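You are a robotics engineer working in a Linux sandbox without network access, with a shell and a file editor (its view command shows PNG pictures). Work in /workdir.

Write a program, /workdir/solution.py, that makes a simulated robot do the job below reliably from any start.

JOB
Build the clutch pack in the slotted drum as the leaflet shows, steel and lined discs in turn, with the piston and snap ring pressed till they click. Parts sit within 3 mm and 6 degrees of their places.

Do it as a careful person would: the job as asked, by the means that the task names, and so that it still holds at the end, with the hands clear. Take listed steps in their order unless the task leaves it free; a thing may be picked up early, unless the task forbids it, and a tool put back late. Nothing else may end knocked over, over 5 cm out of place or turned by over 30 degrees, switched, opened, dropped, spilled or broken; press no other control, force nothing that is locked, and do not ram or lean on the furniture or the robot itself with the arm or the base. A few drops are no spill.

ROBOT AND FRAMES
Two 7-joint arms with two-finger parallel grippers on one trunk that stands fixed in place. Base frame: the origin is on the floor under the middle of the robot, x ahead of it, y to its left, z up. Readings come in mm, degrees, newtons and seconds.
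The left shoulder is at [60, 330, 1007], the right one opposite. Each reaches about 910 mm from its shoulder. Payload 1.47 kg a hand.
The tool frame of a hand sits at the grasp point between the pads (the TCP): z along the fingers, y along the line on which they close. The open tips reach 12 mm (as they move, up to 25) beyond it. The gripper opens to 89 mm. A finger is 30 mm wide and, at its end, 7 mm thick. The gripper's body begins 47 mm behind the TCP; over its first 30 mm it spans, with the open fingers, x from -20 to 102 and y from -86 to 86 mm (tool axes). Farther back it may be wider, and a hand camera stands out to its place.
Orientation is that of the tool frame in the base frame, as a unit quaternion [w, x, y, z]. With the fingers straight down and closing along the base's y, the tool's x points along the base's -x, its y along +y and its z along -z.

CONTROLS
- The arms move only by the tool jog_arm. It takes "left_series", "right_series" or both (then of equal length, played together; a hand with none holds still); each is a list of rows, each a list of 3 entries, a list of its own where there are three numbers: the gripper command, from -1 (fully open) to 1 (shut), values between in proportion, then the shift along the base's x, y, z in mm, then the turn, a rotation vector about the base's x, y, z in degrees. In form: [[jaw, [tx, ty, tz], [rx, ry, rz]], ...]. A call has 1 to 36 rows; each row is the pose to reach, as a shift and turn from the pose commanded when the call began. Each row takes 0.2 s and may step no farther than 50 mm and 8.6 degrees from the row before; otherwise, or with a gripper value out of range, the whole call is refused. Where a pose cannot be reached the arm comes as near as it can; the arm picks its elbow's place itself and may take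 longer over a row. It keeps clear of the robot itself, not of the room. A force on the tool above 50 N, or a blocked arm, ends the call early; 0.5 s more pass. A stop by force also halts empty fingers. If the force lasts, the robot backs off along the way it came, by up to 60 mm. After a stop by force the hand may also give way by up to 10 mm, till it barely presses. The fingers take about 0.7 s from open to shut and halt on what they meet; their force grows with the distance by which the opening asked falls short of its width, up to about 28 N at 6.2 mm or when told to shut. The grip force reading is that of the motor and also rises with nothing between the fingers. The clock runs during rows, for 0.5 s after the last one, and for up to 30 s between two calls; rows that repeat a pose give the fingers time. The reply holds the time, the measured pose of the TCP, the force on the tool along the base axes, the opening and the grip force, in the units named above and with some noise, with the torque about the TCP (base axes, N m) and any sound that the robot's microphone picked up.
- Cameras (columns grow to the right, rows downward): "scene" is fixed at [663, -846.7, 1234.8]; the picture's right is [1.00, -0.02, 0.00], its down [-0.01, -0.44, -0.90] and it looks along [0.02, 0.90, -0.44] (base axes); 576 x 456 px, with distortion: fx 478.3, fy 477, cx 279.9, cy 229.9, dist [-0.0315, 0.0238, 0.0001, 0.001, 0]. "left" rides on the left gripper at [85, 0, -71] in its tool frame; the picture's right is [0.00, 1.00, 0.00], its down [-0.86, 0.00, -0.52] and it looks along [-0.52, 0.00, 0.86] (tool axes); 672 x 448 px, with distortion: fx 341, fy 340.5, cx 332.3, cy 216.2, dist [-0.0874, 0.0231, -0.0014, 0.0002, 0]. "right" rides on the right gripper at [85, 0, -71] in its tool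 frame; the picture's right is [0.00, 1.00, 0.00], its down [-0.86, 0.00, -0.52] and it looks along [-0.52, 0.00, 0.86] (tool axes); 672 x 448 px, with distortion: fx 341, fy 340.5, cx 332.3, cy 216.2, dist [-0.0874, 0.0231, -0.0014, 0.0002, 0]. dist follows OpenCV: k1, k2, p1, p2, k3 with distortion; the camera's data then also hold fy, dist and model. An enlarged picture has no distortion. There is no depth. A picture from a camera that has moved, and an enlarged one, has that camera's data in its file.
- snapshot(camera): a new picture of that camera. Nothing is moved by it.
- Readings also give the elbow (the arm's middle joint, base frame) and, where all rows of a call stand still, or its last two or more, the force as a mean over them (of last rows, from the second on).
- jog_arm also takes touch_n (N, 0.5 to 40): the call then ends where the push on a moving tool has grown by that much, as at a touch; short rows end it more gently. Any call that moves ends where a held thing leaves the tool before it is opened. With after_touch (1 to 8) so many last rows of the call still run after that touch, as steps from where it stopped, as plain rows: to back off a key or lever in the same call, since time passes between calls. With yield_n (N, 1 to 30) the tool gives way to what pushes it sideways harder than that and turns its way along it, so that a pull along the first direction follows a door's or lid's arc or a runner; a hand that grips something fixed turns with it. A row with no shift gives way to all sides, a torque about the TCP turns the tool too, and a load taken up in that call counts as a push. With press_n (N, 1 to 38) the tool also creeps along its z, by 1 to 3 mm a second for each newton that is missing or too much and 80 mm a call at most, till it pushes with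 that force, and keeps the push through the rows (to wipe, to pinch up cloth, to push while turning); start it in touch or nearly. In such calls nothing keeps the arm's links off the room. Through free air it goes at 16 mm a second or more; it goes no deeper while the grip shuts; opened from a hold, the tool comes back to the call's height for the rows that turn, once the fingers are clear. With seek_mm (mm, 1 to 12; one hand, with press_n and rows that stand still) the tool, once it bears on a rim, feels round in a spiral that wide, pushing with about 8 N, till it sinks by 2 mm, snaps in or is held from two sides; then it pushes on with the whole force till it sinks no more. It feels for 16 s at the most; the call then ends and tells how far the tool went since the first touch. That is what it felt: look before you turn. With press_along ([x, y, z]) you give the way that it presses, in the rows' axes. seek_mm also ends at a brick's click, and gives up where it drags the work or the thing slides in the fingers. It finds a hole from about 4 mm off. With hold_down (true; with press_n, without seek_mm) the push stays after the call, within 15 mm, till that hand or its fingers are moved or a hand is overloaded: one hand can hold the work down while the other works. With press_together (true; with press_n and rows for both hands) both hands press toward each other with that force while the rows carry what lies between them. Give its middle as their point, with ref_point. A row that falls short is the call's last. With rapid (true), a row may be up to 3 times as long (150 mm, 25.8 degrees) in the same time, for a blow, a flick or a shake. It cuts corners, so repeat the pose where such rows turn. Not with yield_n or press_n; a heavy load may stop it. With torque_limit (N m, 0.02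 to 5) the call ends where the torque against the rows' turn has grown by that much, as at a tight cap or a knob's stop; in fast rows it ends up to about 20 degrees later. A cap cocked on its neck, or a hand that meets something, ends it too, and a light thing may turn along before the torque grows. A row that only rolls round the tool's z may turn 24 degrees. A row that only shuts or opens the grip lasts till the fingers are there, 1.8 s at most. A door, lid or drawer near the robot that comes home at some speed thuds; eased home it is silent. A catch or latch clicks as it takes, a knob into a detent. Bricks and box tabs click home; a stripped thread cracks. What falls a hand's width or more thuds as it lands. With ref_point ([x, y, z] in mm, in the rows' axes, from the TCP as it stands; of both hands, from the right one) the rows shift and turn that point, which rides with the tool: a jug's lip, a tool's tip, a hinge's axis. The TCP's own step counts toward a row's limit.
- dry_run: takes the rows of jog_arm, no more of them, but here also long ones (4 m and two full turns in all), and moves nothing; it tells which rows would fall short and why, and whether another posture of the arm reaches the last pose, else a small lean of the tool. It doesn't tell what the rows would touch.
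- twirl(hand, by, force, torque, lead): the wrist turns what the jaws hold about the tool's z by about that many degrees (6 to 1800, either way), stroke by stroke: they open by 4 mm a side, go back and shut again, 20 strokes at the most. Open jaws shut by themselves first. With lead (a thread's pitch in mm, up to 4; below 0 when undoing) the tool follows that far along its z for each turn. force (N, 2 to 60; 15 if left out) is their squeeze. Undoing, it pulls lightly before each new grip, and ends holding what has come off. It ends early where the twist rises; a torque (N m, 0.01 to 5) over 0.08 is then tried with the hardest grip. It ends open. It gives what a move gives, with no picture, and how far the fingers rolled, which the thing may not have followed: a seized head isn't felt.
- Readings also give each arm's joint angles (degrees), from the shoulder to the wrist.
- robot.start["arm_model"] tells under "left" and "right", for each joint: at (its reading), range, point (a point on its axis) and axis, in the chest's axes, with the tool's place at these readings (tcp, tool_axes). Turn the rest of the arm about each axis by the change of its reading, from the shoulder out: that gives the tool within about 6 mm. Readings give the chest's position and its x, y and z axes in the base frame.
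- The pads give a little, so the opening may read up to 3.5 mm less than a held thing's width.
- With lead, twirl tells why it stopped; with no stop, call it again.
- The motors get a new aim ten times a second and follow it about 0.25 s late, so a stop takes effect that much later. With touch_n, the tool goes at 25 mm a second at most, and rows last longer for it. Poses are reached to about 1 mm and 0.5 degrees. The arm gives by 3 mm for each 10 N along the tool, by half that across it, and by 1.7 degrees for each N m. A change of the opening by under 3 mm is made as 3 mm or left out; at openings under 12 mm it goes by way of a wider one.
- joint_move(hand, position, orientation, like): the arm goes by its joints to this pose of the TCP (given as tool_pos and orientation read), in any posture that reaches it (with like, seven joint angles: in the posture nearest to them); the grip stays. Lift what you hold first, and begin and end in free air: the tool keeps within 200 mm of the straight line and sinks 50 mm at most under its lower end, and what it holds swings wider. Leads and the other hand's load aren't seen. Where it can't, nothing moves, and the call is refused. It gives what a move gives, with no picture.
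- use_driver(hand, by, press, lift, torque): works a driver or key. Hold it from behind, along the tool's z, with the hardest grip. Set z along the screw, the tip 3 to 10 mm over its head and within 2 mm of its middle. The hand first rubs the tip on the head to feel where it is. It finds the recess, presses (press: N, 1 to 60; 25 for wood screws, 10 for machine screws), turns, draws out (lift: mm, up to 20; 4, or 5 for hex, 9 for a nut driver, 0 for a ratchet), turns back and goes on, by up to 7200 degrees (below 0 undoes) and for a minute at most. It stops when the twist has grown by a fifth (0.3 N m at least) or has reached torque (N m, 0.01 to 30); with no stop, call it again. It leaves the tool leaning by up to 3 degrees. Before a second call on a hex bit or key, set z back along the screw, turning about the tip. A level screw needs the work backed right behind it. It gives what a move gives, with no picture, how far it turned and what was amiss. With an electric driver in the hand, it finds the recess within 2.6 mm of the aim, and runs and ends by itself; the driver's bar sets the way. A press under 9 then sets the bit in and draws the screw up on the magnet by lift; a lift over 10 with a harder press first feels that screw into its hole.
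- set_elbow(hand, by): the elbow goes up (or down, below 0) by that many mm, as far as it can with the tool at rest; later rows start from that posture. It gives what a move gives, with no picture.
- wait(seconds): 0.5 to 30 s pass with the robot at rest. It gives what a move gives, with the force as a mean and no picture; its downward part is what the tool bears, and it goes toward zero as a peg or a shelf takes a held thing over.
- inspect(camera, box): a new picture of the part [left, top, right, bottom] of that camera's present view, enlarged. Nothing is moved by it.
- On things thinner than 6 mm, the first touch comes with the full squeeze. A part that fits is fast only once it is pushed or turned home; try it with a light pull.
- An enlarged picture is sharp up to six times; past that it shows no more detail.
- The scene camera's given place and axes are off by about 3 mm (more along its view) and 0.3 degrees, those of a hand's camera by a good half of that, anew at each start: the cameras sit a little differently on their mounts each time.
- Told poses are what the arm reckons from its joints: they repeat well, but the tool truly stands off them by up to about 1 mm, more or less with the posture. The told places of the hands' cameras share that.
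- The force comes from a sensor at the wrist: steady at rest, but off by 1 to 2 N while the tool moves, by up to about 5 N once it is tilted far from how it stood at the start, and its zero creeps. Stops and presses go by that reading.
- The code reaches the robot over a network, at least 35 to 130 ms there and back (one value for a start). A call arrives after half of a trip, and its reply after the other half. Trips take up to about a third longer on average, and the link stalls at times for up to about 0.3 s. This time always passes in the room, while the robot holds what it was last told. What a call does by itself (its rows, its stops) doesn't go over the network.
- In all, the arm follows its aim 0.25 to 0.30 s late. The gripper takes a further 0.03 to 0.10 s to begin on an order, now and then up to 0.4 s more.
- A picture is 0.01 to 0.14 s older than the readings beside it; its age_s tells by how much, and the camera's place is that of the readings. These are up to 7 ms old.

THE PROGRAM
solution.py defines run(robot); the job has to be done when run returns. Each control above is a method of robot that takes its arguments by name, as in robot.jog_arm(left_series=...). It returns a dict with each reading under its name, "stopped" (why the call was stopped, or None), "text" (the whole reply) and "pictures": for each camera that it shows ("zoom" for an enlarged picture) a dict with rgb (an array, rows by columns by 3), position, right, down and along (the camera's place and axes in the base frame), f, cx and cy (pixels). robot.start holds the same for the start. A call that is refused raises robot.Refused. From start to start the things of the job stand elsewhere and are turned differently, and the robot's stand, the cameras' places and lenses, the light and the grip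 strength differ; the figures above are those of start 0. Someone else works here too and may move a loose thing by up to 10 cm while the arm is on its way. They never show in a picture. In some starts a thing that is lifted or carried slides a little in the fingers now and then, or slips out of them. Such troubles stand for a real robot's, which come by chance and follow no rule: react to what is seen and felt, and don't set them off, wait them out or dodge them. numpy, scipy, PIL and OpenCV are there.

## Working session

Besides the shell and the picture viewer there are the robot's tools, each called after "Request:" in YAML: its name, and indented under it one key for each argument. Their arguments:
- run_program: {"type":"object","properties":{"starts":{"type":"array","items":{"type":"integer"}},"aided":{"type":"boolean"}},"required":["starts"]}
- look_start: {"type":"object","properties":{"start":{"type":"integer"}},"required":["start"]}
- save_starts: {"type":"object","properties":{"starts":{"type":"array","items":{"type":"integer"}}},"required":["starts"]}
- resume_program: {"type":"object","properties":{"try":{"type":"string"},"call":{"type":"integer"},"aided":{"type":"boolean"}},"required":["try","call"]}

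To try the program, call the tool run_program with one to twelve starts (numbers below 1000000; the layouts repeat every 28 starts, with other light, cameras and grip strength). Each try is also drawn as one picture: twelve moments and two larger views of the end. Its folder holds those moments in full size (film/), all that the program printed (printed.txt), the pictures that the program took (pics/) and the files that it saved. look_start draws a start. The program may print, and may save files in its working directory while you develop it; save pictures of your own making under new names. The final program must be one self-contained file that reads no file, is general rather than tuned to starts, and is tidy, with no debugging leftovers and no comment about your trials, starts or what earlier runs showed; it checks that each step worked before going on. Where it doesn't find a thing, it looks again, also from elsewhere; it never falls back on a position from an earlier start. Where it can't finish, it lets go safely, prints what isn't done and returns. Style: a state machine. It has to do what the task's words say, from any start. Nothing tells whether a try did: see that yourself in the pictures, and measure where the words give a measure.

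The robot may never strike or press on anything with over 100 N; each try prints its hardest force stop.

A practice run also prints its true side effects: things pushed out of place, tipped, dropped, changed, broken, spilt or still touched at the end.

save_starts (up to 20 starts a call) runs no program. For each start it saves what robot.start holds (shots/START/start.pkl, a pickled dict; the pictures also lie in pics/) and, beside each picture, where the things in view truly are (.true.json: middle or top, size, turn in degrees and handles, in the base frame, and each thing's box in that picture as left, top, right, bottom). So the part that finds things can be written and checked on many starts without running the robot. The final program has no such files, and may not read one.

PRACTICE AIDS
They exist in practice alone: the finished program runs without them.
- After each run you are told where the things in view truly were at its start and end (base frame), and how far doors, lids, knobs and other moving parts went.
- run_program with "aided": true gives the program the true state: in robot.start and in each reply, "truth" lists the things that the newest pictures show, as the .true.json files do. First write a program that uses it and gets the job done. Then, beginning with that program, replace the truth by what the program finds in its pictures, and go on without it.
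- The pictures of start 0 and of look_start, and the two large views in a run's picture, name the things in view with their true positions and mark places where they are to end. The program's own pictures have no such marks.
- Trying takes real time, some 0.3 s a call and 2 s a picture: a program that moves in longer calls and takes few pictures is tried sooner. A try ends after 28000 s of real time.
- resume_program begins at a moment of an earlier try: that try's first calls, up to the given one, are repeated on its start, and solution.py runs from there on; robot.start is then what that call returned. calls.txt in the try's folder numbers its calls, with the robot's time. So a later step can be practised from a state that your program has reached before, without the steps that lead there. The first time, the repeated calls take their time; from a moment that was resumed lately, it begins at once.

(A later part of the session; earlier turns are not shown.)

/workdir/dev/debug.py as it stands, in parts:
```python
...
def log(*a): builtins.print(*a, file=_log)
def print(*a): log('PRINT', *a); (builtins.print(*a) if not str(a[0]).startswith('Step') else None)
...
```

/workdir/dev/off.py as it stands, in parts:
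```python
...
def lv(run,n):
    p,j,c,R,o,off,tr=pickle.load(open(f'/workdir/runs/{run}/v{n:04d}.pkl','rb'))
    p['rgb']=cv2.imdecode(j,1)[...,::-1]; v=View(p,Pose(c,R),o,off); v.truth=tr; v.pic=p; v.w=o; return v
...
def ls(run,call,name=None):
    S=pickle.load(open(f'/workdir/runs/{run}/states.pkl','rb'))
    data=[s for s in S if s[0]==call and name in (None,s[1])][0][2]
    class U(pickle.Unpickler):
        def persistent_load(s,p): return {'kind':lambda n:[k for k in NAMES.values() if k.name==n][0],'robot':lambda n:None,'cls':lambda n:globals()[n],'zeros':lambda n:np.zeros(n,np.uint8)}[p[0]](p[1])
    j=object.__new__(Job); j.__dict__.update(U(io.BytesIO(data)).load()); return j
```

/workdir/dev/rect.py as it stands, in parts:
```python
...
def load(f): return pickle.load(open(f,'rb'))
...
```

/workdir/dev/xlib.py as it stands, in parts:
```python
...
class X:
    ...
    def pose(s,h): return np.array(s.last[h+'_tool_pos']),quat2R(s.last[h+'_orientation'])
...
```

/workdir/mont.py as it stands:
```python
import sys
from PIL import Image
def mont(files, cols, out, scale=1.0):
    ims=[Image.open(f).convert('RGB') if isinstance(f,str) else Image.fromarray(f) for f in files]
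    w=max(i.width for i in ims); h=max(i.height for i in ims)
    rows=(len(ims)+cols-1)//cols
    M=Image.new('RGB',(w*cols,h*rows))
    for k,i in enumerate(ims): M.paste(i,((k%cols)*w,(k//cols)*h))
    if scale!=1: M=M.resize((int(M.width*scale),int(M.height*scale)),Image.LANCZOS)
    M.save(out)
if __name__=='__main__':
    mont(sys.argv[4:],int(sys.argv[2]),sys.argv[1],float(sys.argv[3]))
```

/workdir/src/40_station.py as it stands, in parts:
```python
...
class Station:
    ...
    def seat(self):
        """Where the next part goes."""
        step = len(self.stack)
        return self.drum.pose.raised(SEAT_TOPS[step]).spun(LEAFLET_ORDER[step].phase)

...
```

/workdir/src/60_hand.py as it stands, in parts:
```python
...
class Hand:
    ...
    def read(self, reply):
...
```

Request:
run_program:
  starts: [112,113,114,115,116,117,118,119,120,121,124,125]
  aided: true

```text
start 112: the program ran to its end; ended at 944 s after 689 calls; force stops 0; side effects: none; picture: runs/046_start112/film.png
truly, at the start (base frame, mm): return spring pack middle [591.0, 77.0, 766.0], turned -91.0 degrees; needle thrust race middle [590.0, 8.0, 764.0], turned -90.0 degrees; lugged steel disc middle [606.0, 198.0, 763.0], turned -65.0 degrees; lined disc middle [643.0, -90.0, 763.0], turned -87.0 degrees; lugged steel disc middle [765.0, 189.0, 763.0], turned -65.0 degrees; lined disc middle [759.0, -99.0, 763.0], turned -100.0 degrees; lugged steel disc middle [620.0, 330.0, 763.0], turned -54.0 degrees; lined disc middle [644.0, -202.0, 760.0], turned -85.0 degrees; lugged steel disc middle [755.0, 330.0, 763.0], turned -62.0 degrees; lined disc middle [755.0, -230.0, 763.0], turned -92.0 degrees; thick backing disc middle [599.0, 470.0, 764.0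], turned -57.0 degrees; splined hub middle [677.0, -329.0, 776.0], turned 40.0 degrees; apply piston middle [713.0, 430.0, 769.0], turned -125.0 degrees; snap ring middle [620.0, -360.0, 767.0], turned -89.0 degrees
truly, at the end (base frame, mm): return spring pack middle [745.0, 50.0, 789.0], turned -98.0 degrees; needle thrust race middle [745.0, 50.0, 796.0], turned -41.0 degrees; lugged steel disc middle [745.0, 50.0, 803.0], turned -96.0 degrees; lined disc middle [745.0, 50.0, 805.0], turned -40.0 degrees; lugged steel disc middle [744.0, 50.0, 798.0], turned -97.0 degrees; lined disc middle [745.0, 50.0, 801.0], turned -100.0 degrees; lugged steel disc middle [745.0, 50.0, 813.0], turned -96.0 degrees; lined disc middle [745.0, 50.0, 810.0], turned -40.0 degrees; lugged steel disc middle [745.0, 50.0, 808.0], turned -96.0 degrees; lined disc middle [745.0, 50.0, 815.0], turned -100.0 degrees; thick backing disc middle [745.0, 50.0, 818.0], turned -96.0 degrees; splined hub middle [745.0, 49.0, 814.0], turned 81.0 degrees; apply piston middle [745.0, 50.0, 788.0], turned -171.0 degrees; snap ring middle [745.0, 50.0, 822.0], turned -98.0 degrees
The clutch pack is built.

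start 113: the program ran to its end; ended at 890 s after 636 calls; force stops 0; side effects: none; picture: runs/046_start113/film.png
truly, at the start (base frame, mm): return spring pack middle [590.0, 88.0, 766.0], turned -90.0 degrees; needle thrust race middle [590.0, 8.0, 764.0], turned -90.0 degrees; lugged steel disc middle [620.0, 200.0, 763.0], turned -57.0 degrees; lined disc middle [627.0, -90.0, 763.0], turned -91.0 degrees; lugged steel disc middle [765.0, 185.0, 763.0], turned -62.0 degrees; lined disc middle [753.0, -120.0, 763.0], turned -93.0 degrees; lugged steel disc middle [619.0, 330.0, 770.0], turned -55.0 degrees; lined disc middle [619.0, -204.0, 763.0], turned -88.0 degrees; lugged steel disc middle [755.0, 330.0, 763.0], turned -62.0 degrees; lined disc middle [752.0, -241.0, 763.0], turned -96.0 degrees; thick backing disc middle [602.0, 477.0, 762.0], turned -58.0 degrees; splined hub middle [750.0, -393.0, 778.0], turned 28.0 degrees; apply piston middle [576.0, 328.0, 770.0], turned 151.0 degrees; snap ring middle [617.0, -323.0, 760.0], turned -91.0 degrees; slotted drum middle [745.0, 50.0, 791.0], turned -90.0 degrees
truly, at the end (base frame, mm): return spring pack middle [745.0, 50.0, 789.0], turned -91.0 degrees; needle thrust race middle [745.0, 50.0, 796.0], turned -32.0 degrees; lugged steel disc middle [745.0, 49.0, 803.0], turned -90.0 degrees; lined disc middle [745.0, 49.0, 805.0], turned -90.0 degrees; lugged steel disc middle [746.0, 49.0, 798.0], turned -90.0 degrees; lined disc middle [746.0, 49.0, 801.0], turned -90.0 degrees; lugged steel disc middle [745.0, 50.0, 813.0], turned -90.0 degrees; lined disc middle [745.0, 50.0, 810.0], turned -90.0 degrees; lugged steel disc middle [745.0, 49.0, 808.0], turned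 -90.0 degrees; lined disc middle [745.0, 50.0, 815.0], turned -90.0 degrees; thick backing disc middle [746.0, 49.0, 818.0], turned -30.0 degrees; splined hub middle [745.0, 50.0, 814.0], turned 60.0 degrees; apply piston middle [745.0, 50.0, 788.0], turned 119.0 degrees; snap ring middle [745.0, 50.0, 822.0], turned -91.0 degrees
The clutch pack is built.

start 114: the program ran to its end; ended at 883 s after 658 calls; force stops 0; side effects: none; picture: runs/046_start114/film.png
truly, at the start (base frame, mm): return spring pack middle [585.0, -20.0, 766.0], turned -93.0 degrees; needle thrust race middle [590.0, -92.0, 764.0], turned -90.0 degrees; lugged steel disc middle [620.0, 100.0, 763.0], turned -57.0 degrees; lined disc middle [617.0, -204.0, 763.0], turned -87.0 degrees; lugged steel disc middle [769.0, 87.0, 763.0], turned -64.0 degrees; lined disc middle [759.0, -211.0, 763.0], turned -96.0 degrees; lugged steel disc middle [620.0, 230.0, 763.0], turned -54.0 degrees; lined disc middle [619.0, -339.0, 763.0], turned -87.0 degrees; lugged steel disc middle [755.0, 230.0, 763.0], turned -62.0 degrees; lined disc middle [756.0, -329.0, 763.0], turned -92.0 degrees; thick backing disc middle [619.0, 374.0, 764.0], turned -73.0 degrees; splined hub middle [646.0, -438.0, 781.0], turned 179.0 degrees; apply piston middle [733.0, 304.0, 772.0], turned -41.0 degrees; snap ring middle [620.0, -460.0, 763.0], turned -90.0 degrees; slotted drum middle [745.0, -50.0, 791.0], turned -90.0 degrees
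truly, at the end (base frame, mm): return spring pack middle [745.0, -50.0, 789.0], turned -94.0 degrees; needle thrust race middle [746.0, -50.0, 796.0], turned -148.0 degrees; lugged steel disc middle [746.0, -50.0, 803.0], turned -90.0 degrees; lined disc middle [745.0, -50.0, 805.0], turned -59.0 degrees; lugged steel disc middle [746.0, -50.0, 798.0], turned -90.0 degrees; lined disc middle [746.0, -50.0, 801.0], turned -90.0 degrees; lugged steel disc middle [745.0, -50.0, 813.0], turned -91.0 degrees; lined disc middle [745.0, -50.0, 815.0], turned -59.0 degrees; lugged steel disc middle [745.0, -50.0, 808.0], turned -91.0 degrees; lined disc middle [745.0, -50.0, 810.0], turned -89.0 degrees; thick backing disc middle [745.0, -50.0, 818.0], turned -91.0 degrees; splined hub middle [746.0, -50.0, 814.0], turned -149.0 degrees; apply piston middle [745.0, -50.0, 788.0], turned -70.0 degrees; snap ring middle [745.0, -49.0, 822.0], turned -90.0 degrees
The clutch pack is built.

start 115: the program ran to its end; ended at 914 s after 660 calls; force stops 0; side effects: none; picture: runs/046_start115/film.png
truly, at the start (base frame, mm): return spring pack middle [583.0, -12.0, 766.0], turned -91.0 degrees; needle thrust race middle [590.0, -92.0, 764.0], turned -90.0 degrees; lugged steel disc middle [620.0, 100.0, 763.0], turned -57.0 degrees; lined disc middle [620.0, -192.0, 763.0], turned -89.0 degrees; lugged steel disc middle [756.0, 86.0, 763.0], turned -64.0 degrees; lined disc middle [751.0, -218.0, 763.0], turned -95.0 degrees; lugged steel disc middle [620.0, 230.0, 763.0], turned -54.0 degrees; lined disc middle [620.0, -330.0, 763.0], turned -84.0 degrees; lugged steel disc middle [755.0, 230.0, 763.0], turned -62.0 degrees; lined disc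 middle [755.0, -330.0, 763.0], turned -92.0 degrees; thick backing disc middle [619.0, 359.0, 764.0], turned -60.0 degrees; splined hub middle [691.0, -425.0, 770.0], turned -113.0 degrees; apply piston middle [708.0, 385.0, 769.0], turned 135.0 degrees; snap ring middle [617.0, -444.0, 763.0], turned -89.0 degrees; slotted drum middle [745.0, -50.0, 791.0], turned -90.0 degrees
truly, at the end (base frame, mm): return spring pack middle [745.0, -51.0, 789.0], turned -87.0 degrees; needle thrust race middle [745.0, -51.0, 796.0], turned -144.0 degrees; lugged steel disc middle [744.0, -50.0, 803.0], turned -86.0 degrees; lined disc middle [745.0, -50.0, 805.0], turned -87.0 degrees; lugged steel disc middle [745.0, -50.0, 798.0], turned -86.0 degrees; lined disc middle [745.0, -50.0, 801.0], turned -86.0 degrees; lugged steel disc middle [745.0, -50.0, 813.0], turned -87.0 degrees; lined disc middle [745.0, -50.0, 815.0], turned -57.0 degrees; lugged steel disc middle [745.0, -50.0, 808.0], turned -87.0 degrees; lined disc middle [745.0, -50.0, 810.0], turned -87.0 degrees; thick backing disc middle [745.0, -50.0, 818.0], turned -87.0 degrees; splined hub middle [745.0, -50.0, 814.0], turned -86.0 degrees; apply piston middle [745.0, -50.0, 788.0], turned 109.0 degrees; snap ring middle [745.0, -50.0, 822.0], turned -85.0 degrees
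The clutch pack is built.

start 116: the program ran to its end; ended at 937 s after 663 calls; force stops 0; side effects: none; picture: runs/046_start116/film.png
truly, at the start (base frame, mm): return spring pack middle [590.0, -12.0, 766.0], turned -90.0 degrees; needle thrust race middle [590.0, -92.0, 764.0], turned -90.0 degrees; lugged steel disc middle [620.0, 100.0, 763.0], turned -57.0 degrees; lined disc middle [620.0, -200.0, 763.0], turned -87.0 degrees; lugged steel disc middle [777.0, 81.0, 761.0], turned -62.0 degrees; lined disc middle [753.0, -212.0, 763.0], turned -90.0 degrees; lugged steel disc middle [620.0, 228.0, 763.0], turned -52.0 degrees; lined disc middle [624.0, -346.0, 763.0], turned -83.0 degrees; lugged steel disc middle [772.0, 239.0, 763.0], turned -62.0 degrees; lined disc middle [757.0, -354.0, 763.0], turned -94.0 degrees; thick backing disc middle [633.0, 370.0, 764.0], turned -65.0 degrees; splined hub middle [628.0, -192.0, 781.0], turned -172.0 degrees; apply piston middle [651.0, 255.0, 773.0], turned 13.0 degrees; snap ring middle [612.0, -459.0, 763.0], turned -89.0 degrees; slotted drum middle [745.0, -50.0, 791.0], turned -90.0 degrees
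truly, at the end (base frame, mm): return spring pack middle [745.0, -50.0, 789.0], turned -86.0 degrees; needle thrust race middle [745.0, -50.0, 796.0], turned -148.0 degrees; lugged steel disc middle [744.0, -50.0, 803.0], turned -90.0 degrees; lined disc middle [745.0, -51.0, 815.0], turned -90.0 degrees; lugged steel disc middle [745.0, -51.0, 798.0], turned -30.0 degrees; lined disc middle [745.0, -50.0, 801.0], turned -90.0 degrees; lugged steel disc middle [745.0, -50.0, 813.0], turned -90.0 degrees; lined disc middle [745.0, -50.0, 810.0], turned -60.0 degrees; lugged steel disc middle [745.0, -51.0, 808.0], turned -90.0 degrees; lined disc middle [745.0, -50.0, 805.0], turned -90.0 degrees; thick backing disc middle [744.0, -51.0, 818.0], turned -90.0 degrees; splined hub middle [745.0, -51.0, 814.0], turned -149.0 degrees; apply piston middle [745.0, -50.0, 788.0], turned 3.0 degrees; snap ring middle [745.0, -50.0, 822.0], turned -91.0 degrees
The clutch pack is built.

start 117: the program ran to its end; ended at 921 s after 667 calls; force stops 0; side effects: none; picture: runs/046_start117/film.png
truly, at the start (base frame, mm): return spring pack middle [590.0, 36.0, 766.0], turned -94.0 degrees; needle thrust race middle [590.0, -42.0, 764.0], turned -90.0 degrees; lugged steel disc middle [620.0, 150.0, 763.0], turned -57.0 degrees; lined disc middle [624.0, -159.0, 763.0], turned -92.0 degrees; lugged steel disc middle [773.0, 131.0, 761.0], turned -61.0 degrees; lined disc middle [755.0, -150.0, 763.0], turned -95.0 degrees; lugged steel disc middle [618.0, 280.0, 763.0], turned -53.0 degrees; lined disc middle [619.0, -272.0, 763.0], turned -90.0 degrees; lugged steel disc middle [755.0, 280.0, 763.0], turned -62.0 degrees; lined disc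 middle [750.0, -313.0, 762.0], turned -98.0 degrees; thick backing disc middle [621.0, 426.0, 764.0], turned -60.0 degrees; splined hub middle [625.0, -471.0, 775.0], turned -111.0 degrees; apply piston middle [630.0, 272.0, 773.0], turned -159.0 degrees; snap ring middle [623.0, -422.0, 773.0], turned -90.0 degrees
truly, at the end (base frame, mm): return spring pack middle [746.0, 0.0, 789.0], turned -93.0 degrees; lugged steel disc middle [745.0, 0.0, 803.0], turned -86.0 degrees; lined disc middle [746.0, 1.0, 805.0], turned -86.0 degrees; lugged steel disc middle [745.0, 0.0, 798.0], turned -27.0 degrees; lined disc middle [745.0, 0.0, 801.0], turned -86.0 degrees; lugged steel disc middle [745.0, 0.0, 813.0], turned -86.0 degrees; lined disc middle [745.0, 1.0, 810.0], turned -86.0 degrees; lugged steel disc middle [745.0, 1.0, 808.0], turned -86.0 degrees; lined disc middle [745.0, 1.0, 815.0], turned -86.0 degrees; thick backing disc middle [745.0, 0.0, 818.0], turned -86.0 degrees; splined hub middle [745.0, 0.0, 814.0], turned -55.0 degrees; apply piston middle [745.0, 0.0, 788.0], turned -175.0 degrees; snap ring middle [745.0, 1.0, 822.0], turned -87.0 degrees
The clutch pack is built.

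start 118: the program ran to its end; ended at 1087 s after 731 calls; force stops 0; side effects: none; picture: runs/046_start118/film.png
truly, at the start (base frame, mm): return spring pack middle [590.0, -12.0, 766.0], turned -90.0 degrees; needle thrust race middle [590.0, -92.0, 764.0], turned -90.0 degrees; lugged steel disc middle [619.0, 101.0, 763.0], turned -58.0 degrees; lined disc middle [620.0, -200.0, 763.0], turned -87.0 degrees; lugged steel disc middle [774.0, 86.0, 761.0], turned -68.0 degrees; lined disc middle [755.0, -200.0, 763.0], turned -95.0 degrees; lugged steel disc middle [622.0, 227.0, 763.0], turned -51.0 degrees; lined disc middle [613.0, -337.0, 763.0], turned -86.0 degrees; lugged steel disc middle [755.0, 230.0, 763.0], turned -62.0 degrees; lined disc middle [754.0, -338.0, 763.0], turned -87.0 degrees; thick backing disc middle [628.0, 372.0, 764.0], turned -58.0 degrees; splined hub middle [746.0, -447.0, 778.0], turned -140.0 degrees; apply piston middle [627.0, 277.0, 772.0], turned 149.0 degrees; snap ring middle [619.0, -467.0, 763.0], turned -84.0 degrees
truly, at the end (base frame, mm): return spring pack middle [745.0, -50.0, 789.0], turned -100.0 degrees; needle thrust race middle [745.0, -50.0, 796.0], turned -158.0 degrees; lugged steel disc middle [745.0, -49.0, 803.0], turned -101.0 degrees; lined disc middle [745.0, -49.0, 805.0], turned -102.0 degrees; lugged steel disc middle [745.0, -50.0, 798.0], turned -41.0 degrees; lined disc middle [745.0, -49.0, 801.0], turned -102.0 degrees; lugged steel disc middle [745.0, -50.0, 813.0], turned -100.0 degrees; lined disc middle [745.0, -50.0, 815.0], turned -72.0 degrees; lugged steel disc middle [745.0, -50.0, 808.0], turned -100.0 degrees; lined disc middle [745.0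, -49.0, 810.0], turned -72.0 degrees; thick backing disc middle [745.0, -50.0, 818.0], turned -100.0 degrees; splined hub middle [745.0, -49.0, 814.0], turned -131.0 degrees; apply piston middle [745.0, -50.0, 788.0], turned 118.0 degrees; snap ring middle [745.0, -49.0, 822.0], turned -99.0 degrees
The clutch pack is built.

start 119: the program ran to its end; ended at 902 s after 639 calls; force stops 0; side effects: none; picture: runs/046_start119/film.png
truly, at the start (base frame, mm): return spring pack middle [595.0, -14.0, 766.0], turned -87.0 degrees; needle thrust race middle [590.0, -92.0, 764.0], turned -90.0 degrees; lugged steel disc middle [620.0, 100.0, 763.0], turned -58.0 degrees; lined disc middle [620.0, -200.0, 763.0], turned -87.0 degrees; lugged steel disc middle [755.0, 100.0, 763.0], turned -65.0 degrees; lined disc middle [758.0, -203.0, 763.0], turned -98.0 degrees; lugged steel disc middle [620.0, 230.0, 763.0], turned -54.0 degrees; lined disc middle [625.0, -339.0, 763.0], turned -84.0 degrees; lugged steel disc middle [755.0, 230.0, 763.0], turned -62.0 degrees; lined disc middle [755.0, -330.0, 763.0], turned -87.0 degrees; thick backing disc middle [636.0, 380.0, 763.0], turned -63.0 degrees; splined hub middle [691.0, -267.0, 770.0], turned 134.0 degrees; apply piston middle [588.0, 112.0, 773.0], turned 26.0 degrees; snap ring middle [620.0, -454.0, 763.0], turned -97.0 degrees; slotted drum middle [745.0, -50.0, 791.0], turned -90.0 degrees
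truly, at the end (base frame, mm): return spring pack middle [745.0, -51.0, 789.0], turned -89.0 degrees; needle thrust race middle [745.0, -50.0, 796.0], turned -148.0 degrees; lugged steel disc middle [745.0, -50.0, 813.0], turned -90.0 degrees; lined disc middle [745.0, -50.0, 805.0], turned -90.0 degrees; lugged steel disc middle [745.0, -51.0, 798.0], turned -90.0 degrees; lined disc middle [745.0, -50.0, 801.0], turned -90.0 degrees; lugged steel disc middle [745.0, -50.0, 808.0], turned -90.0 degrees; lined disc middle [745.0, -51.0, 815.0], turned -61.0 degrees; lugged steel disc middle [746.0, -50.0, 803.0], turned -90.0 degrees; lined disc middle [745.0, -50.0, 810.0], turned -60.0 degrees; thick backing disc middle [744.0, -50.0, 818.0], turned -90.0 degrees; splined hub middle [745.0, -51.0, 814.0], turned 150.0 degrees; apply piston middle [745.0, -50.0, 788.0], turned 17.0 degrees; snap ring middle [745.0, -50.0, 822.0], turned -89.0 degrees
The clutch pack is built.

start 120: the program ran to its end; ended at 929 s after 672 calls; force stops 0; side effects: none; picture: runs/046_start120/film.png
truly, at the start (base frame, mm): return spring pack middle [598.0, -129.0, 765.0], turned -91.0 degrees; needle thrust race middle [590.0, -192.0, 764.0], turned -90.0 degrees; lugged steel disc middle [607.0, 3.0, 763.0], turned -52.0 degrees; lined disc middle [620.0, -300.0, 763.0], turned -87.0 degrees; lugged steel disc middle [773.0, -19.0, 761.0], turned -68.0 degrees; lined disc middle [729.0, -319.0, 762.0], turned -95.0 degrees; lugged steel disc middle [620.0, 130.0, 763.0], turned -54.0 degrees; lined disc middle [620.0, -430.0, 763.0], turned -84.0 degrees; lugged steel disc middle [754.0, 130.0, 763.0], turned -62.0 degrees; lined disc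 middle [757.0, -437.0, 763.0], turned -92.0 degrees; thick backing disc middle [636.0, 274.0, 762.0], turned -65.0 degrees; splined hub middle [710.0, -323.0, 777.0], turned 9.0 degrees; apply piston middle [766.0, 153.0, 773.0], turned 91.0 degrees; snap ring middle [620.0, -557.0, 763.0], turned -92.0 degrees
truly, at the end (base frame, mm): return spring pack middle [745.0, -151.0, 789.0], turned -91.0 degrees; needle thrust race middle [745.0, -150.0, 796.0], turned -148.0 degrees; lugged steel disc middle [745.0, -150.0, 803.0], turned -30.0 degrees; lined disc middle [745.0, -150.0, 801.0], turned -90.0 degrees; lugged steel disc middle [745.0, -151.0, 798.0], turned -30.0 degrees; lined disc middle [745.0, -150.0, 815.0], turned 0.0 degrees; lugged steel disc middle [745.0, -150.0, 808.0], turned -90.0 degrees; lined disc middle [745.0, -150.0, 810.0], turned -60.0 degrees; lugged steel disc middle [745.0, -150.0, 813.0], turned -90.0 degrees; lined disc middle [745.0, -150.0, 805.0], turned -60.0 degrees; thick backing disc middle [745.0, -151.0, 818.0], turned -90.0 degrees; splined hub middle [745.0, -150.0, 814.0], turned 30.0 degrees; apply piston middle [745.0, -150.0, 788.0], turned 61.0 degrees; snap ring middle [745.0, -150.0, 822.0], turned -92.0 degrees; slotted drum middle [745.0, -150.0, 791.0], turned -90.0 degrees
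The clutch pack is built.

start 121: the program ran to its end; ended at 973 s after 679 calls; force stops 0; side effects: none; picture: runs/046_start121/film.png
truly, at the start (base frame, mm): return spring pack middle [590.0, -21.0, 766.0], turned -90.0 degrees; needle thrust race middle [590.0, -92.0, 764.0], turned -90.0 degrees; lugged steel disc middle [603.0, 101.0, 763.0], turned -57.0 degrees; lined disc middle [620.0, -200.0, 763.0], turned -87.0 degrees; lugged steel disc middle [745.0, 124.0, 762.0], turned -82.0 degrees; lined disc middle [757.0, -210.0, 763.0], turned -101.0 degrees; lugged steel disc middle [620.0, 230.0, 763.0], turned -54.0 degrees; lined disc middle [628.0, -336.0, 763.0], turned -83.0 degrees; lugged steel disc middle [767.0, 273.0, 764.0], turned -61.0 degrees; lined disc middle [747.0, -327.0, 763.0], turned -89.0 degrees; thick backing disc middle [620.0, 360.0, 764.0], turned -60.0 degrees; splined hub middle [760.0, -459.0, 778.0], turned 18.0 degrees; apply piston middle [857.0, 282.0, 762.0], turned -160.0 degrees; snap ring middle [622.0, -458.0, 763.0], turned -93.0 degrees
truly, at the end (base frame, mm): return spring pack middle [745.0, -50.0, 789.0], turned -92.0 degrees; needle thrust race middle [746.0, -50.0, 796.0], turned -148.0 degrees; lugged steel disc middle [745.0, -50.0, 803.0], turned -91.0 degrees; lined disc middle [745.0, -51.0, 805.0], turned -91.0 degrees; lugged steel disc middle [746.0, -50.0, 798.0], turned -31.0 degrees; lined disc middle [745.0, -50.0, 801.0], turned -91.0 degrees; lugged steel disc middle [745.0, -50.0, 808.0], turned -91.0 degrees; lined disc middle [745.0, -51.0, 815.0], turned -62.0 degrees; lugged steel disc middle [745.0, -51.0, 813.0], turned -92.0 degrees; lined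 disc middle [745.0, -51.0, 810.0], turned -61.0 degrees; thick backing disc middle [745.0, -51.0, 818.0], turned -92.0 degrees; splined hub middle [745.0, -50.0, 814.0], turned 60.0 degrees; apply piston middle [745.0, -50.0, 788.0], turned 169.0 degrees; snap ring middle [745.0, -50.0, 822.0], turned -91.0 degrees
The clutch pack is built.

start 124: the program ran to its end; ended at 905 s after 676 calls; force stops 0; side effects: none; picture: runs/046_start124/film.png
truly, at the start (base frame, mm): return spring pack middle [593.0, -28.0, 766.0], turned -94.0 degrees; needle thrust race middle [590.0, -92.0, 764.0], turned -90.0 degrees; lugged steel disc middle [620.0, 100.0, 763.0], turned -57.0 degrees; lined disc middle [619.0, -199.0, 773.0], turned -84.0 degrees; lugged steel disc middle [755.0, 100.0, 763.0], turned -65.0 degrees; lined disc middle [752.0, -189.0, 763.0], turned -93.0 degrees; lugged steel disc middle [618.0, 238.0, 763.0], turned -41.0 degrees; lined disc middle [617.0, -328.0, 763.0], turned -87.0 degrees; lugged steel disc middle [755.0, 230.0, 763.0], turned -62.0 degrees; lined disc middle [754.0, -311.0, 763.0], turned -92.0 degrees; thick backing disc middle [604.0, 367.0, 764.0], turned -54.0 degrees; splined hub middle [571.0, -213.0, 775.0], turned -83.0 degrees; apply piston middle [590.0, 246.0, 773.0], turned -65.0 degrees; snap ring middle [673.0, -444.0, 760.0], turned -85.0 degrees; slotted drum middle [745.0, -50.0, 791.0], turned -90.0 degrees
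truly, at the end (base frame, mm): return spring pack middle [746.0, -50.0, 789.0], turned -92.0 degrees; needle thrust race middle [745.0, -50.0, 796.0], turned -149.0 degrees; lugged steel disc middle [746.0, -50.0, 803.0], turned -91.0 degrees; lined disc middle [745.0, -50.0, 815.0], turned -93.0 degrees; lugged steel disc middle [745.0, -50.0, 798.0], turned -91.0 degrees; lined disc middle [745.0, -50.0, 801.0], turned -91.0 degrees; lugged steel disc middle [745.0, -50.0, 813.0], turned -91.0 degrees; lined disc middle [745.0, -50.0, 810.0], turned -63.0 degrees; lugged steel disc middle [745.0, -50.0, 808.0], turned -91.0 degrees; lined disc middle [745.0, -50.0, 805.0], turned -93.0 degrees; thick backing disc middle [745.0, -50.0, 818.0], turned -91.0 degrees; splined hub middle [745.0, -50.0, 814.0], turned -62.0 degrees; apply piston middle [745.0, -50.0, 788.0], turned -84.0 degrees; snap ring middle [745.0, -49.0, 822.0], turned -88.0 degrees
The clutch pack is built.

start 125: the program ran to its end; ended at 927 s after 653 calls; force stops 0; side effects: none; picture: runs/046_start125/film.png
truly, at the start (base frame, mm): return spring pack middle [590.0, -12.0, 766.0], turned -90.0 degrees; needle thrust race middle [590.0, -92.0, 764.0], turned -90.0 degrees; lugged steel disc middle [599.0, 99.0, 763.0], turned -61.0 degrees; lined disc middle [618.0, -207.0, 763.0], turned -81.0 degrees; lugged steel disc middle [764.0, 86.0, 763.0], turned -63.0 degrees; lined disc middle [759.0, -204.0, 763.0], turned -91.0 degrees; lugged steel disc middle [620.0, 230.0, 763.0], turned -54.0 degrees; lined disc middle [625.0, -318.0, 763.0], turned -93.0 degrees; lugged steel disc middle [755.0, 230.0, 763.0], turned -62.0 degrees; lined disc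 middle [755.0, -341.0, 763.0], turned -92.0 degrees; thick backing disc middle [603.0, 362.0, 764.0], turned -49.0 degrees; splined hub middle [759.0, -557.0, 766.0], turned 89.0 degrees; apply piston middle [754.0, 245.0, 773.0], turned -164.0 degrees; snap ring middle [624.0, -466.0, 763.0], turned -88.0 degrees
truly, at the end (base frame, mm): return spring pack middle [745.0, -50.0, 789.0], turned -90.0 degrees; needle thrust race middle [745.0, -50.0, 796.0], turned -149.0 degrees; lugged steel disc middle [745.0, -50.0, 803.0], turned -91.0 degrees; lined disc middle [745.0, -51.0, 805.0], turned -63.0 degrees; lugged steel disc middle [744.0, -50.0, 798.0], turned -91.0 degrees; lined disc middle [745.0, -51.0, 801.0], turned -91.0 degrees; lugged steel disc middle [745.0, -50.0, 813.0], turned -91.0 degrees; lined disc middle [745.0, -51.0, 815.0], turned -93.0 degrees; lugged steel disc middle [745.0, -50.0, 808.0], turned -91.0 degrees; lined disc middle [745.0, -51.0, 810.0], turned -93.0 degrees; thick backing disc middle [745.0, -50.0, 818.0], turned -91.0 degrees; splined hub middle [745.0, -51.0, 814.0], turned 118.0 degrees; apply piston middle [745.0, -50.0, 788.0], turned -175.0 degrees; snap ring middle [745.0, -50.0, 822.0], turned -91.0 degrees
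The clutch pack is built.
```

```bash
cd /workdir; python3 dev/sum.py 046; for r in 112 118 115 117; do echo == $r; grep -E "^    drum \[|PRINT Step|mesh|press$" runs/046_start$r/log.txt | sed -E 's/^    drum \[[^]]*\] (y[-0-9.]+).*/\1/; s/PRINT Step ([0-9]+).*/|\1/; s/#[0-9]+ t=[0-9]+ //' | tr '\n' ' '; echo; done
```

```text
046_start112 steps 14 off:thrust9/7#155[-2,1,-3,2,1,0] mesh35s aside:snap check>choose#633
046_start113 steps 14 off:thrust9/7#158[-2,1,-4,1,0,0] mesh0s aside:snap off:snap33/5#587[1,-2,0,-1,0,-4]
046_start114 steps 14 mesh27s off:snap24/5#608[1,-3,-1,0,1,-3]
046_start115 steps 14 off:thrust9/7#157[-1,-2,-3,-2,-1,0] mesh48s
046_start116 steps 14 survey#426 aside:hub mesh0s
046_start117 steps 14 survey#424 mesh39s
046_start118 steps 14 NOTHELD:piston21/12#45 recover#47 survey#55 SLID:thrust9/7#210[1,0,2,2,0,0] survey#577 mesh47s
046_start119 steps 14 survey#425 mesh0s
046_start120 steps 14 aside:piston SLID:thrust3/5#177[1,2,2,1,0,1] survey#433 aside:hub mesh0s
046_start121 steps 14 NOTHELD:spring12/10#128 recover#130 survey#138 off:thrust9/7#204[2,0,-1,-4,0,1] mesh11s
046_start124 steps 14 aside:hub mesh30s
046_start125 steps 14 survey#34 mesh22s off:snap24/5#604[0,-3,-1,-1,1,-4]
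== 112
y-89.7 y-89.7 press |1 y-89.9 y-89.8 |2 y-89.9 y-89.9 |3 y-89.9 y-89.7 |4 y-90.0 y-90.2 |5 y-89.4 y-89.8 |6 y-90.0 y-89.9 |7 y-89.5 y-89.9 |8 y-89.9 y-89.9 |9 y-89.9 y-89.8 |10 y-89.9 y-90.1 |11 y-89.6 y-89.9 |12 y-90.2 mesh y-97.3 |13 y-90.4 y-97.1 y-96.8 y-96.8 press |14 
== 118
y-90.2 y-90.0 y-90.3 press |1 y-90.0 y-90.0 |2 y-90.0 y-90.0 |3 y-90.1 y-90.1 |4 y-89.7 y-90.0 |5 y-90.2 y-90.3 |6 y-89.9 y-90.0 |7 y-90.1 y-90.2 |8 y-89.9 y-90.0 |9 y-90.0 y-90.1 |10 y-89.8 y-90.0 |11 y-90.1 y-90.2 |12 y-90.0 mesh y-98.1 |13 y-97.5 y-100.9 press |14 
== 115
y-90.2 y-90.1 press |1 y-90.1 y-90.1 |2 y-90.1 y-90.1 |3 y-90.1 y-90.1 |4 y-90.0 y-90.0 |5 y-90.2 y-90.1 |6 y-90.0 y-90.0 |7 y-90.2 y-90.0 |8 y-90.1 y-90.1 |9 y-90.2 y-90.1 |10 y-90.1 y-90.1 |11 y-91.2 y-90.1 |12 y-90.1 mesh y-86.1 |13 y-85.8 y-86.2 press |14 
== 117
y-90.3 y-90.3 press |1 y-90.2 y-90.1 |2 y-90.2 y-90.4 |3 y-90.5 y-90.1 |4 y-89.8 y-89.8 |5 y-90.0 y-90.1 |6 y-89.8 y-89.9 |7 y-89.9 y-90.1 |8 y-89.7 y-89.9 |9 y-90.7 y-90.1 |10 y-89.8 y-89.9 |11 y-90.1 y-90.1 |12 y-89.9 mesh y-86.2 |13 y-86.2 y-86.2 press |14 
```

```bash
cd /workdir; for r in 118 112; do n=$(grep -n " mesh" runs/046_start$r/log.txt | cut -d: -f1); sed -n "$((n-16)),$((n+50))p" runs/046_start$r/log.txt | cut -c1-140 | awk '/let_go/{print; exit} {print}'; done; cat dev/hubz.py
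```

```text
    held [-0.   0.5  0.5] [-0.7 -0.1 -0.1] s0.65 tilt 0.4 yaw -4.8 TRUE [746.0, -447.0, 806.0] t0 y-139 err [ 0.3 -0.3 -0.4]
#607 t=921 carry
    held [-0.   0.4  0.8] [-1.1 -0.7  0.5] s0.63 tilt 0.7 yaw 15.6 TRUE [744.0, -50.0, 857.0] t0 y-120 err [ 1.2 -0.  -0.3]
    drum [745.  -49.8 826.2] y-90.0 moved [-0.  -0.1  0. ] s0.68 n154 TRUE [745.0, -50.0, 791.0] t0 y-90 e
    drop 0.0 dir 14 to [748.4 -49.6 844. ]
#609 t=927 lower
   #611 r touch_n 748.5 -49.3 873.0 F 0.8 0.0 -4.6 w 38.0 g 27.7 
   #616 r 749.0 -49.9 868.7 F 1.7 0.3 -4.4 w 38.0 g 27.5 
   #618 r 748.9 -49.4 867.1 F 2.6 -0.2 -4.0 w 38.0 g 28.0 
   #619 r 749.1 -49.5 866.4 F 1.1 0.1 -4.1 w 38.0 g 27.9 
   #625 r 748.8 -49.8 857.7 F 1.6 0.6 -4.6 w 38.0 g 27.5 
   #626 r 748.9 -49.8 856.2 F 0.9 0.3 -4.3 w 38.0 g 28.3 
   #631 r 748.8 -49.5 848.2 F 0.4 0.4 -0.7 w 38.0 g 28.1 
   #632 r 748.8 -49.5 848.1 F 0.9 0.7 1.1 w 38.0 g 28.0 
   #633 r 748.8 -49.4 848.1 F 0.6 0.6 2.6 w 38.0 g 27.7 
   #637 r 748.6 -49.4 848.0 F 2.0 0.4 2.3 w 38.0 g 27.5 
#637 t=953 mesh
   #639 r 749.1 -49.1 847.5 F 3.1 -0.2 1.9 w 38.0 g 28.0 
   #640 r 749.2 -49.1 847.7 F -0.3 -1.5 3.4 w 38.0 g 27.6 
   #641 r 749.1 -49.1 847.7 F 2.0 0.0 2.7 w 38.0 g 28.2 
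   #643 r 749.2 -49.1 847.6 F -2.2 -1.4 4.1 w 38.0 g 27.0 
   #645 r 749.4 -49.0 847.5 F 2.3 -0.3 2.8 w 38.0 g 27.7 
   #646 r 749.4 -49.0 847.5 F 0.5 -0.2 3.1 w 38.0 g 27.9 
   #651 r 749.6 -49.1 847.4 F 1.1 0.3 2.3 w 38.0 g 28.2 
   #663 r 750.0 -49.2 844.9 F -0.4 -0.7 -4.3 w 37.2 g 26.2 
   #664 r 750.0 -49.1 844.6 F -0.6 -0.6 -2.6 w 37.2 g 26.2 
   #665 r 750.0 -49.1 844.5 F 0.1 -0.3 -2.1 w 37.2 g 25.5 
   #666 r 749.7 -49.2 844.6 F 3.5 0.8 -2.3 w 37.2 g 26.3 
   #667 r 749.9 -49.1 844.5 F 0.8 -0.1 0.4 w 37.2 g 26.4 
   #668 r 749.9 -49.1 844.5 F 1.3 0.1 1.3 w 37.2 g 26.2 
   #671 r 749.9 -49.1 844.5 F 1.8 0.3 2.0 w 37.2 g 26.3 
   #672 r 750.0 -49.0 844.5 F 0.2 -0.7 2.9 w 37.2 g 25.9 
#672 t=1000 let_go
    drum [746.1  50.5 827.9] y-90.2 moved [0.5 0.3 0. ] s0.78 n139 TRUE [745.0, 50.0, 791.0] t0 y-90 er
    drop 0.0 dir 45 to [744.7  51.4 847.7]
#530 t=721 lower
   #532 r touch_n 745.5 50.7 877.7 F -0.1 0.2 -4.2 w 37.9 g 28.1 
   #540 r 745.0 51.5 871.7 F -0.5 0.8 -3.6 w 37.9 g 28.0 
   #542 r 745.1 51.3 870.6 F -0.1 1.8 -3.6 w 37.9 g 28.2 
   #543 r 745.3 51.6 868.5 F -0.5 0.6 -4.2 w 37.9 g 27.9 
   #549 r 745.3 51.6 857.1 F -0.4 0.0 -3.8 w 37.9 g 27.7 
   #550 r 745.0 51.4 854.9 F 0.0 1.2 -4.4 w 37.9 g 28.2 
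   #551 r 745.1 51.4 853.0 F -0.5 0.4 -3.9 w 37.9 g 27.7 
   #552 r 745.2 51.6 851.9 F -0.9 0.2 -2.9 w 37.9 g 27.8 
   #553 r 745.2 51.3 851.9 F -0.1 1.5 0.2 w 37.9 g 27.5 
   #554 r 745.1 51.3 851.9 F 1.6 1.3 2.8 w 37.9 g 27.8 
   #555 r 745.3 51.4 851.8 F 0.2 0.8 3.2 w 37.9 g 28.1 
   #557 r 745.4 51.8 851.5 F -1.1 -0.8 3.5 w 37.9 g 27.3 
   #558 r 745.2 51.7 851.5 F 1.9 1.3 2.8 w 37.9 g 27.8 
#558 t=745 mesh
   #560 r 745.2 51.7 851.4 F 0.5 0.3 2.8 w 37.9 g 27.8 
   #566 r 744.8 51.6 851.4 F -0.1 0.3 3.6 w 37.9 g 27.7 
   #574 r 744.8 51.7 851.1 F 0.5 0.1 3.0 w 37.9 g 28.3 
   #578 r 744.7 51.8 848.5 F -1.1 -0.5 -3.5 w 37.7 g 27.9 
   #579 r 744.7 51.8 848.4 F -1.3 -0.6 -2.0 w 37.7 g 27.8 
   #580 r 744.7 51.8 848.3 F -1.6 -0.7 0.5 w 37.7 g 27.5 
   #581 r 744.7 51.8 848.3 F -1.2 -0.6 1.6 w 37.7 g 27.8 
   #582 r 744.3 51.5 848.3 F 2.0 1.1 1.4 w 37.7 g 27.8 
   #583 r 744.4 51.6 848.3 F 0.3 -0.1 2.1 w 37.7 g 27.9 
#585 t=780 let_go
import glob,re,sys,numpy as np
for f in sorted(sum([glob.glob(f'/workdir/runs/{r}_*/log.txt') for r in sys.argv[1:]],[])):
    st='';zs=[];on=False
    for l in open(f):
        m=re.match(r'#(\d+) t=(\d+) (\w+)',l)
        if m: st=m[3]
        if 'Step 12' in l: on=True
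        if 'Step 13' in l: on=False
        if not on: continue
        m=re.match(r'    drop (\S+) dir (\S+) to \[(.*?)\]',l)
        if m: to=np.array(m[3].split(),float); zs=[]
        m=re.match(r'   #\d+ (\w) (\S+) (\S+) (\S+) F (\S+) (\S+) (\S+)',l)
        if m and st in('lower','mesh') and float(m[7])>0:
            z=round(float(m[4])-float(to[2]),1)
            if not zs or abs(zs[-1]-z)>.35: zs.append(z)
        if m and st=='let_go': end=round(float(m[4])-float(to[2]),1)
        m=re.match(r'    drum.*y(\S+) moved.* y(\S+) e',l)
        if m: dy=m[1],m[2]
        m=re.match(r'    seen hub.*s[\d.]+ \[(.*?)\] TRUE (.*) err',l)
        if m: print(f.split('/')[-2],zs,'end',end,'seen',m[1],m[2].split(',')[-1],dy)
```

```bash
cd /workdir; python3 dev/hubz.py 046 041 | cut -c1-170; cat > /tmp/a.py <<'E'
import glob,pickle,re,sys,numpy as np
for d in sorted(glob.glob('/workdir/runs/046_*')+glob.glob('/workdir/runs/041_*')):
    L=open(d+'/log.txt').read()
    if 'Step 13' not in L: continue
    seg=L[L.index('Step 12'):L.index('Step 13')]
    n=int(re.findall(r'#(\d+) t=\d+ lower',seg)[-1]); tm=re.search(r't=(\d+) mesh',seg); tl=re.findall(r't=(\d+) let_go',seg)[-1]
    f=max(f for f in glob.glob(d+'/v*.pkl') if int(f[-8:-4])<=n)
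    tr=pickle.load(open(f,'rb'))[-1]
    dr=[u for u in tr if u['name']=='slotted drum']; c=dr[0]['centre'] if dr else None
    w=lambda a:(a+15)%30-15
    print(d[-8:],int(tl)-int(tm[1]),[(round(u['centre'][2]),round(u['centre'][0]-745),round(u['centre'][1]-50*round(u['centre'][1]/50)),round(w(u['yaw']))) for u in sorted(tr,key=lambda u:u['centre'][2]) if u['name'] in('lined disc','splined hub') and u['centre'][2]>790])
E
python3 /tmp/a.py
```

```text
041_start56 [8.8, 0.9] end 1.0 seen -0.1 -0.2  0.   814.0] t0 y59 ('-91.1', '-91')
041_start57 [9.5, 9.0, 8.5, 1.0] end 1.0 seen -0.2  0.1  0.   814.0] t0 y59 ('-90.4', '-90')
041_start58 [17.8, 17.1, 14.2, 11.1, 8.9, 8.4, 5.0, 4.6, 0.6] end 0.6 seen  0.1  0.2 -0.4  814.0] t0 y-145 ('-86.2', '-86')
041_start59 [9.7, 9.1, 1.0] end 1.0 seen -0.  -0.   0.3  814.0] t0 y-89 ('-90.1', '-90')
041_start60 [18.8, 14.3, 9.3, 2.7, 2.3] end 2.1 seen -0.2  0.2 -0.4  814.0] t0 y-149 ('-90.2', '-90')
041_start61 [14.6, 14.2, 1.5] end 1.6 seen  0.2 -0.  -0.2  814.0] t0 y-58 ('-89.3', '-89')
041_start62 [19.1, 18.2, 17.5, 15.4, 14.4, 1.1] end 1.3 seen -0.2 -0.2 -0.1  814.0] t0 y-120 ('-90.1', '-90')
041_start63 [1.4] end 1.6 seen  0.1 -0.1 -0.5  814.0] t0 y150 ('-90.1', '-90')
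041_start64 [16.6, 7.2, 0.5] end 0.6 seen -0.1 -0.2 -0.3  814.0] t0 y25 ('-90.1', '-90')
041_start65 [1.1] end 1.2 seen  0.2 -0.2  0.5  814.0] t0 y60 ('-89.9', '-90')
041_start67 [8.4, 1.2] end 1.3 seen -0.1 -0.1  0.2  814.0] t0 y150 ('-90.4', '-90')
046_start112 [4.2, 3.8, 3.4, 0.6] end 0.6 seen  0.1 -0.2 -0.3  814.0] t0 y81 ('-97.3', '-97')
046_start113 [0.7] end 0.8 seen -0.1 -0.2 -0.4  814.0] t0 y60 ('-90.1', '-90')
046_start114 [12.9, 8.7, 8.3, 2.4] end 2.1 seen 0.1 0.3 0.1  814.0] t0 y-149 ('-89.9', '-90')
046_start115 [17.9, 16.5, 14.1, 12.8, 6.3, 5.4, 0.5] end 0.6 seen 0.  0.4 0.3  814.0] t0 y-86 ('-86.1', '-86')
046_start116 [1.1] end 0.8 seen  0.1 -0.3  0.2  814.0] t0 y-149 ('-89.9', '-90')
046_start117 [19.0, 9.2, 8.7, 8.1, 1.0] end 1.0 seen 0.3 0.1 0.6  814.0] t0 y-55 ('-86.2', '-86')
046_start118 [4.1, 3.5, 0.5] end 0.5 seen 0.3 0.3 0.2  814.0] t0 y-131 ('-90.0', '-90')
046_start119 [1.0] end 1.0 seen -0.1 -0.2  0.1  814.0] t0 y150 ('-89.9', '-90')
046_start120 [0.7] end 0.7 seen -0.1  0.2  0.1  814.0] t0 y30 ('-89.9', '-90')
046_start121 [8.9, 8.4, 1.3, 0.8] end 1.0 seen -0.2 -0.   0.   814.0] t0 y60 ('-91.1', '-91')
046_start124 [18.3, 17.1, 8.5, 0.9] end 1.0 seen -0.1 -0.3 -0.6  814.0] t0 y-62 ('-90.2', '-90')
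046_start125 [14.2, 13.8, 6.7, 0.9] end 1.0 seen -0.  -0.1 -0.4  814.0] t0 y118 ('-90.5', '-91')
_start56 19 [(801, 0, 0, 0), (805, 0, -1, 0), (810, -1, 1, 0), (815, 0, 0, 0), (857, -1, 0, 0)]
_start57 27 [(801, 0, 0, 0), (805, 1, 0, 0), (810, 0, 0, 0), (815, 0, 0, 0), (855, 0, 0, 0)]
_start58 58 [(801, -1, 0, 0), (805, 1, 0, 0), (810, 1, 0, 0), (815, 1, 0, 0), (856, -1, -1, 0)]
_start59 12 [(801, 0, 0, 0), (805, 1, -1, 0), (810, 0, -1, 1), (815, 0, 0, 0), (856, -1, 0, 0)]
_start60 39 [(801, 1, 0, 0), (805, 1, -1, -1), (810, 1, -1, 0), (815, 0, 1, 1), (856, -1, 0, 1)]
_start61 22 [(801, 0, 0, 0), (805, 0, 1, 0), (810, 1, 1, -1), (815, 0, 0, 0), (857, 0, 0, 0)]
_start62 20 [(801, 0, -1, 0), (805, 0, 0, 0), (810, 0, -1, 0), (815, -1, -1, 0), (856, -1, -1, 0)]
_start63 0 [(801, 1, -1, 0), (805, 0, -1, 0), (810, 1, 0, 0), (815, 0, 0, 0), (857, -2, -1, 0)]
_start64 24 [(801, 0, -1, 0), (805, 0, 0, 0), (810, 0, -1, 0), (815, 0, 0, -1), (855, -2, -1, -5)]
_start65 0 [(801, 0, 0, 0), (805, 0, -1, 0), (810, 0, -1, 0), (815, 0, 0, 0), (857, 0, 0, 0)]
_start67 10 [(801, 1, 0, 0), (805, 1, 0, 0), (810, 0, 0, 0), (815, 0, 0, 0), (858, -1, 0, 0)]
start112 35 [(801, 1, 0, 0), (805, 0, 0, 0), (810, 1, 0, 0), (815, 1, 0, 0), (856, 0, -1, 0)]
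start113 0 [(801, 1, -1, 0), (805, 0, -1, 0), (810, 0, 0, 0), (815, 0, 0, 0), (856, 0, 0, 0)]
start114 27 [(801, 1, 0, 0), (805, 1, 0, 1), (810, 1, 0, 0), (815, 0, 0, 0), (857, -1, 0, 1)]
start115 48 [(801, 0, 0, 0), (805, 0, -1, 0), (810, 0, -1, 0), (815, 0, -2, 0), (858, 0, -1, 0)]
start116 0 [(801, 0, 0, 0), (805, 0, 0, 0), (810, 0, 0, 0), (815, 0, -1, 0), (856, 0, -1, 0)]
start117 39 [(801, 1, 0, 0), (805, 1, 1, 0), (810, 0, 1, 0), (815, 1, 0, -1), (856, -1, 1, 0)]
start118 47 [(801, 0, 1, 0), (805, 0, 1, 0), (810, 0, 1, 0), (815, 1, 0, 0), (857, -1, 0, 0)]
start119 0 [(801, 0, 0, 0), (805, 1, 0, 0), (810, 0, 0, 0), (815, 0, 0, -1), (856, -1, -1, 0)]
start120 0 [(801, 0, 0, 0), (805, 0, 0, 0), (810, 0, 0, 0), (815, 0, 0, 0), (855, -2, 0, 0)]
start121 11 [(801, 0, 0, 0), (805, 1, 0, 0), (810, 0, -1, 0), (815, 0, 0, 0), (856, 0, -1, 0)]
start124 30 [(801, 0, 0, 0), (805, 0, 1, 0), (810, 0, 1, 0), (815, 0, 1, -1), (856, 0, 0, -1)]
start125 22 [(801, 0, 0, 1), (805, 0, 1, 0), (810, 0, 1, 0), (815, 0, 0, 1), (856, 0, -1, 1)]
```

```bash
cd /workdir; cat > /tmp/a.py <<'E'
exec(open('/workdir/dev/off.py').read())
for run,a,b in (('046_start118',609,672),('046_start112',530,585)):
    for n,name in ((a,'lower'),(b,'let_go')):
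        j=ls(run,n,name); h=j.hand
        print(run,name,(h.pose@j.held).yaw,(h.aim@j.held).yaw,(j.release@j.held).yaw,(h.pose@j.held).tilt, j.seat.yaw)
    fs=sorted(int(f[-8:-4]) for f in glob.glob(f'/workdir/runs/{run}/v*.pkl')); 
    for f in [f for f in fs if a-3<=f<b+60]:
        v=lv(run,f); print(f,[(u['name'][:6],round(u['yaw'],1)) for u in v.truth if u['name'] in('splined hub','slotted drum','thick backing disc')])
E
python3 /tmp/a.py; sed -n 636,676p runs/046_start118/calls.txt | cut -c1-200
```

```text
046_start118 lower 15.62037515507306 15.559492599980329 15.043619936288275 0.7333002576963775 -74.95638006371173
046_start118 let_go 15.281418439989118 15.04361993628826 15.043619936288275 0.26571495229621744 -74.95638006371173
607 [('thick ', -90.0), ('spline', -139.0), ('slotte', -90.0)]
609 [('thick ', -90.0), ('spline', -120.0), ('slotte', -90.0)]
676 [('thick ', -100.0), ('spline', -131.0), ('slotte', -101.0)]
678 [('thick ', -100.0), ('spline', -131.0), ('slotte', -101.0)]
680 [('thick ', -100.0), ('spline', -131.0)]
682 [('thick ', -100.0), ('spline', -131.0), ('slotte', -101.0)]
684 [('thick ', -100.0), ('spline', -131.0), ('slotte', -101.0)]
689 [('thick ', -100.0), ('spline', -131.0), ('slotte', -101.0)]
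691 [('thick ', -100.0), ('spline', -131.0), ('slotte', -101.0)]
697 [('thick ', -100.0), ('spline', -131.0), ('slotte', -101.0)]
699 [('thick ', -100.0), ('spline', -131.0), ('slotte', -101.0)]
046_start112 lower 44.48392257658458 44.815105850610216 44.77114712790416 0.3405626846627806 -75.22885287209583
046_start112 let_go 44.44196373035902 44.77114712790416 44.77114712790416 0.19394007346209569 -75.22885287209583
528 [('thick ', -90.0), ('spline', 40.0), ('slotte', -90.0)]
530 [('thick ', -90.0), ('spline', 90.0), ('slotte', -90.0)]
589 [('thick ', -96.0), ('spline', 81.0), ('slotte', -97.0)]
591 [('thick ', -96.0), ('spline', 81.0), ('slotte', -97.0)]
593 [('thick ', -96.0), ('spline', 81.0)]
595 [('thick ', -96.0), ('spline', 81.0), ('slotte', -97.0)]
597 [('thick ', -96.0), ('spline', 81.0), ('slotte', -97.0)]
602 [('thick ', -96.0), ('spline', 81.0), ('slotte', -97.0)]
604 [('thick ', -96.0), ('spline', 81.0), ('slotte', -97.0)]
611 [('thick ', -96.0), ('spline', 81.0), ('slotte', -97.0)]
613 [('thick ', -96.0), ('spline', 81.0), ('slotte', -97.0)]
615 [('thick ', -96.0), ('spline', 81.0), ('slotte', -97.0)]
620 [('thick ', -96.0), ('spline', 81.0), ('slotte', -97.0)]
622 [('thick ', -96.0), ('spline', 81.0), ('slotte', -97.0)]
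628 [('thick ', -96.0), ('spline', 81.0), ('slotte', -97.0)]
630 [('thick ', -96.0), ('spline', 81.0), ('slotte', -97.0)]
631 [('thick ', -96.0), ('spline', 81.0), ('slotte', -97.0)]
633 [('thick ', -96.0), ('spline', 81.0), ('slotte', -97.0)]
635 [('thick ', -96.0), ('spline', 81.0), ('slotte', -97.0)]
637 [('thick ', -96.0), ('spline', 81.0), ('slotte', -97.0)]
639 [('thick ', -96.0), ('spline', 81.0), ('slotte', -97.0)]
644 [('thick ', -96.0), ('spline', 81.0), ('slotte', -97.0)]
636 952.3 s jog_arm
637 953.2 s jog_arm
638 957.1 s jog_arm
639 958.0 s jog_arm
640 958.9 s jog_arm
641 959.8 s jog_arm
642 960.7 s jog_arm
643 961.6 s jog_arm
644 965.5 s jog_arm
645 966.4 s jog_arm
646 967.2 s jog_arm
647 968.1 s jog_arm
648 969.0 s jog_arm
649 969.9 s jog_arm
650 973.9 s jog_arm
651 974.8 s jog_arm
652 975.7 s jog_arm
653 976.6 s jog_arm
654 977.5 s jog_arm
655 978.4 s jog_arm
656 982.3 s jog_arm
657 983.2 s jog_arm
658 984.1 s jog_arm
659 985.0 s jog_arm
660 985.8 s jog_arm
661 986.7 s jog_arm
662 990.6 s jog_arm
663 991.5 s jog_arm
664 992.4 s jog_arm
665 993.3 s jog_arm
666 994.2 s jog_arm
667 995.0 s jog_arm
668 995.9 s jog_arm
669 996.8 s jog_arm
670 997.7 s jog_arm
671 998.6 s jog_arm
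672 999.5 s jog_arm
673 1001.4 s jog_arm
674 1003.1 s jog_arm
675 1004.4 s jog_arm
676 1004.5 s inspect
```

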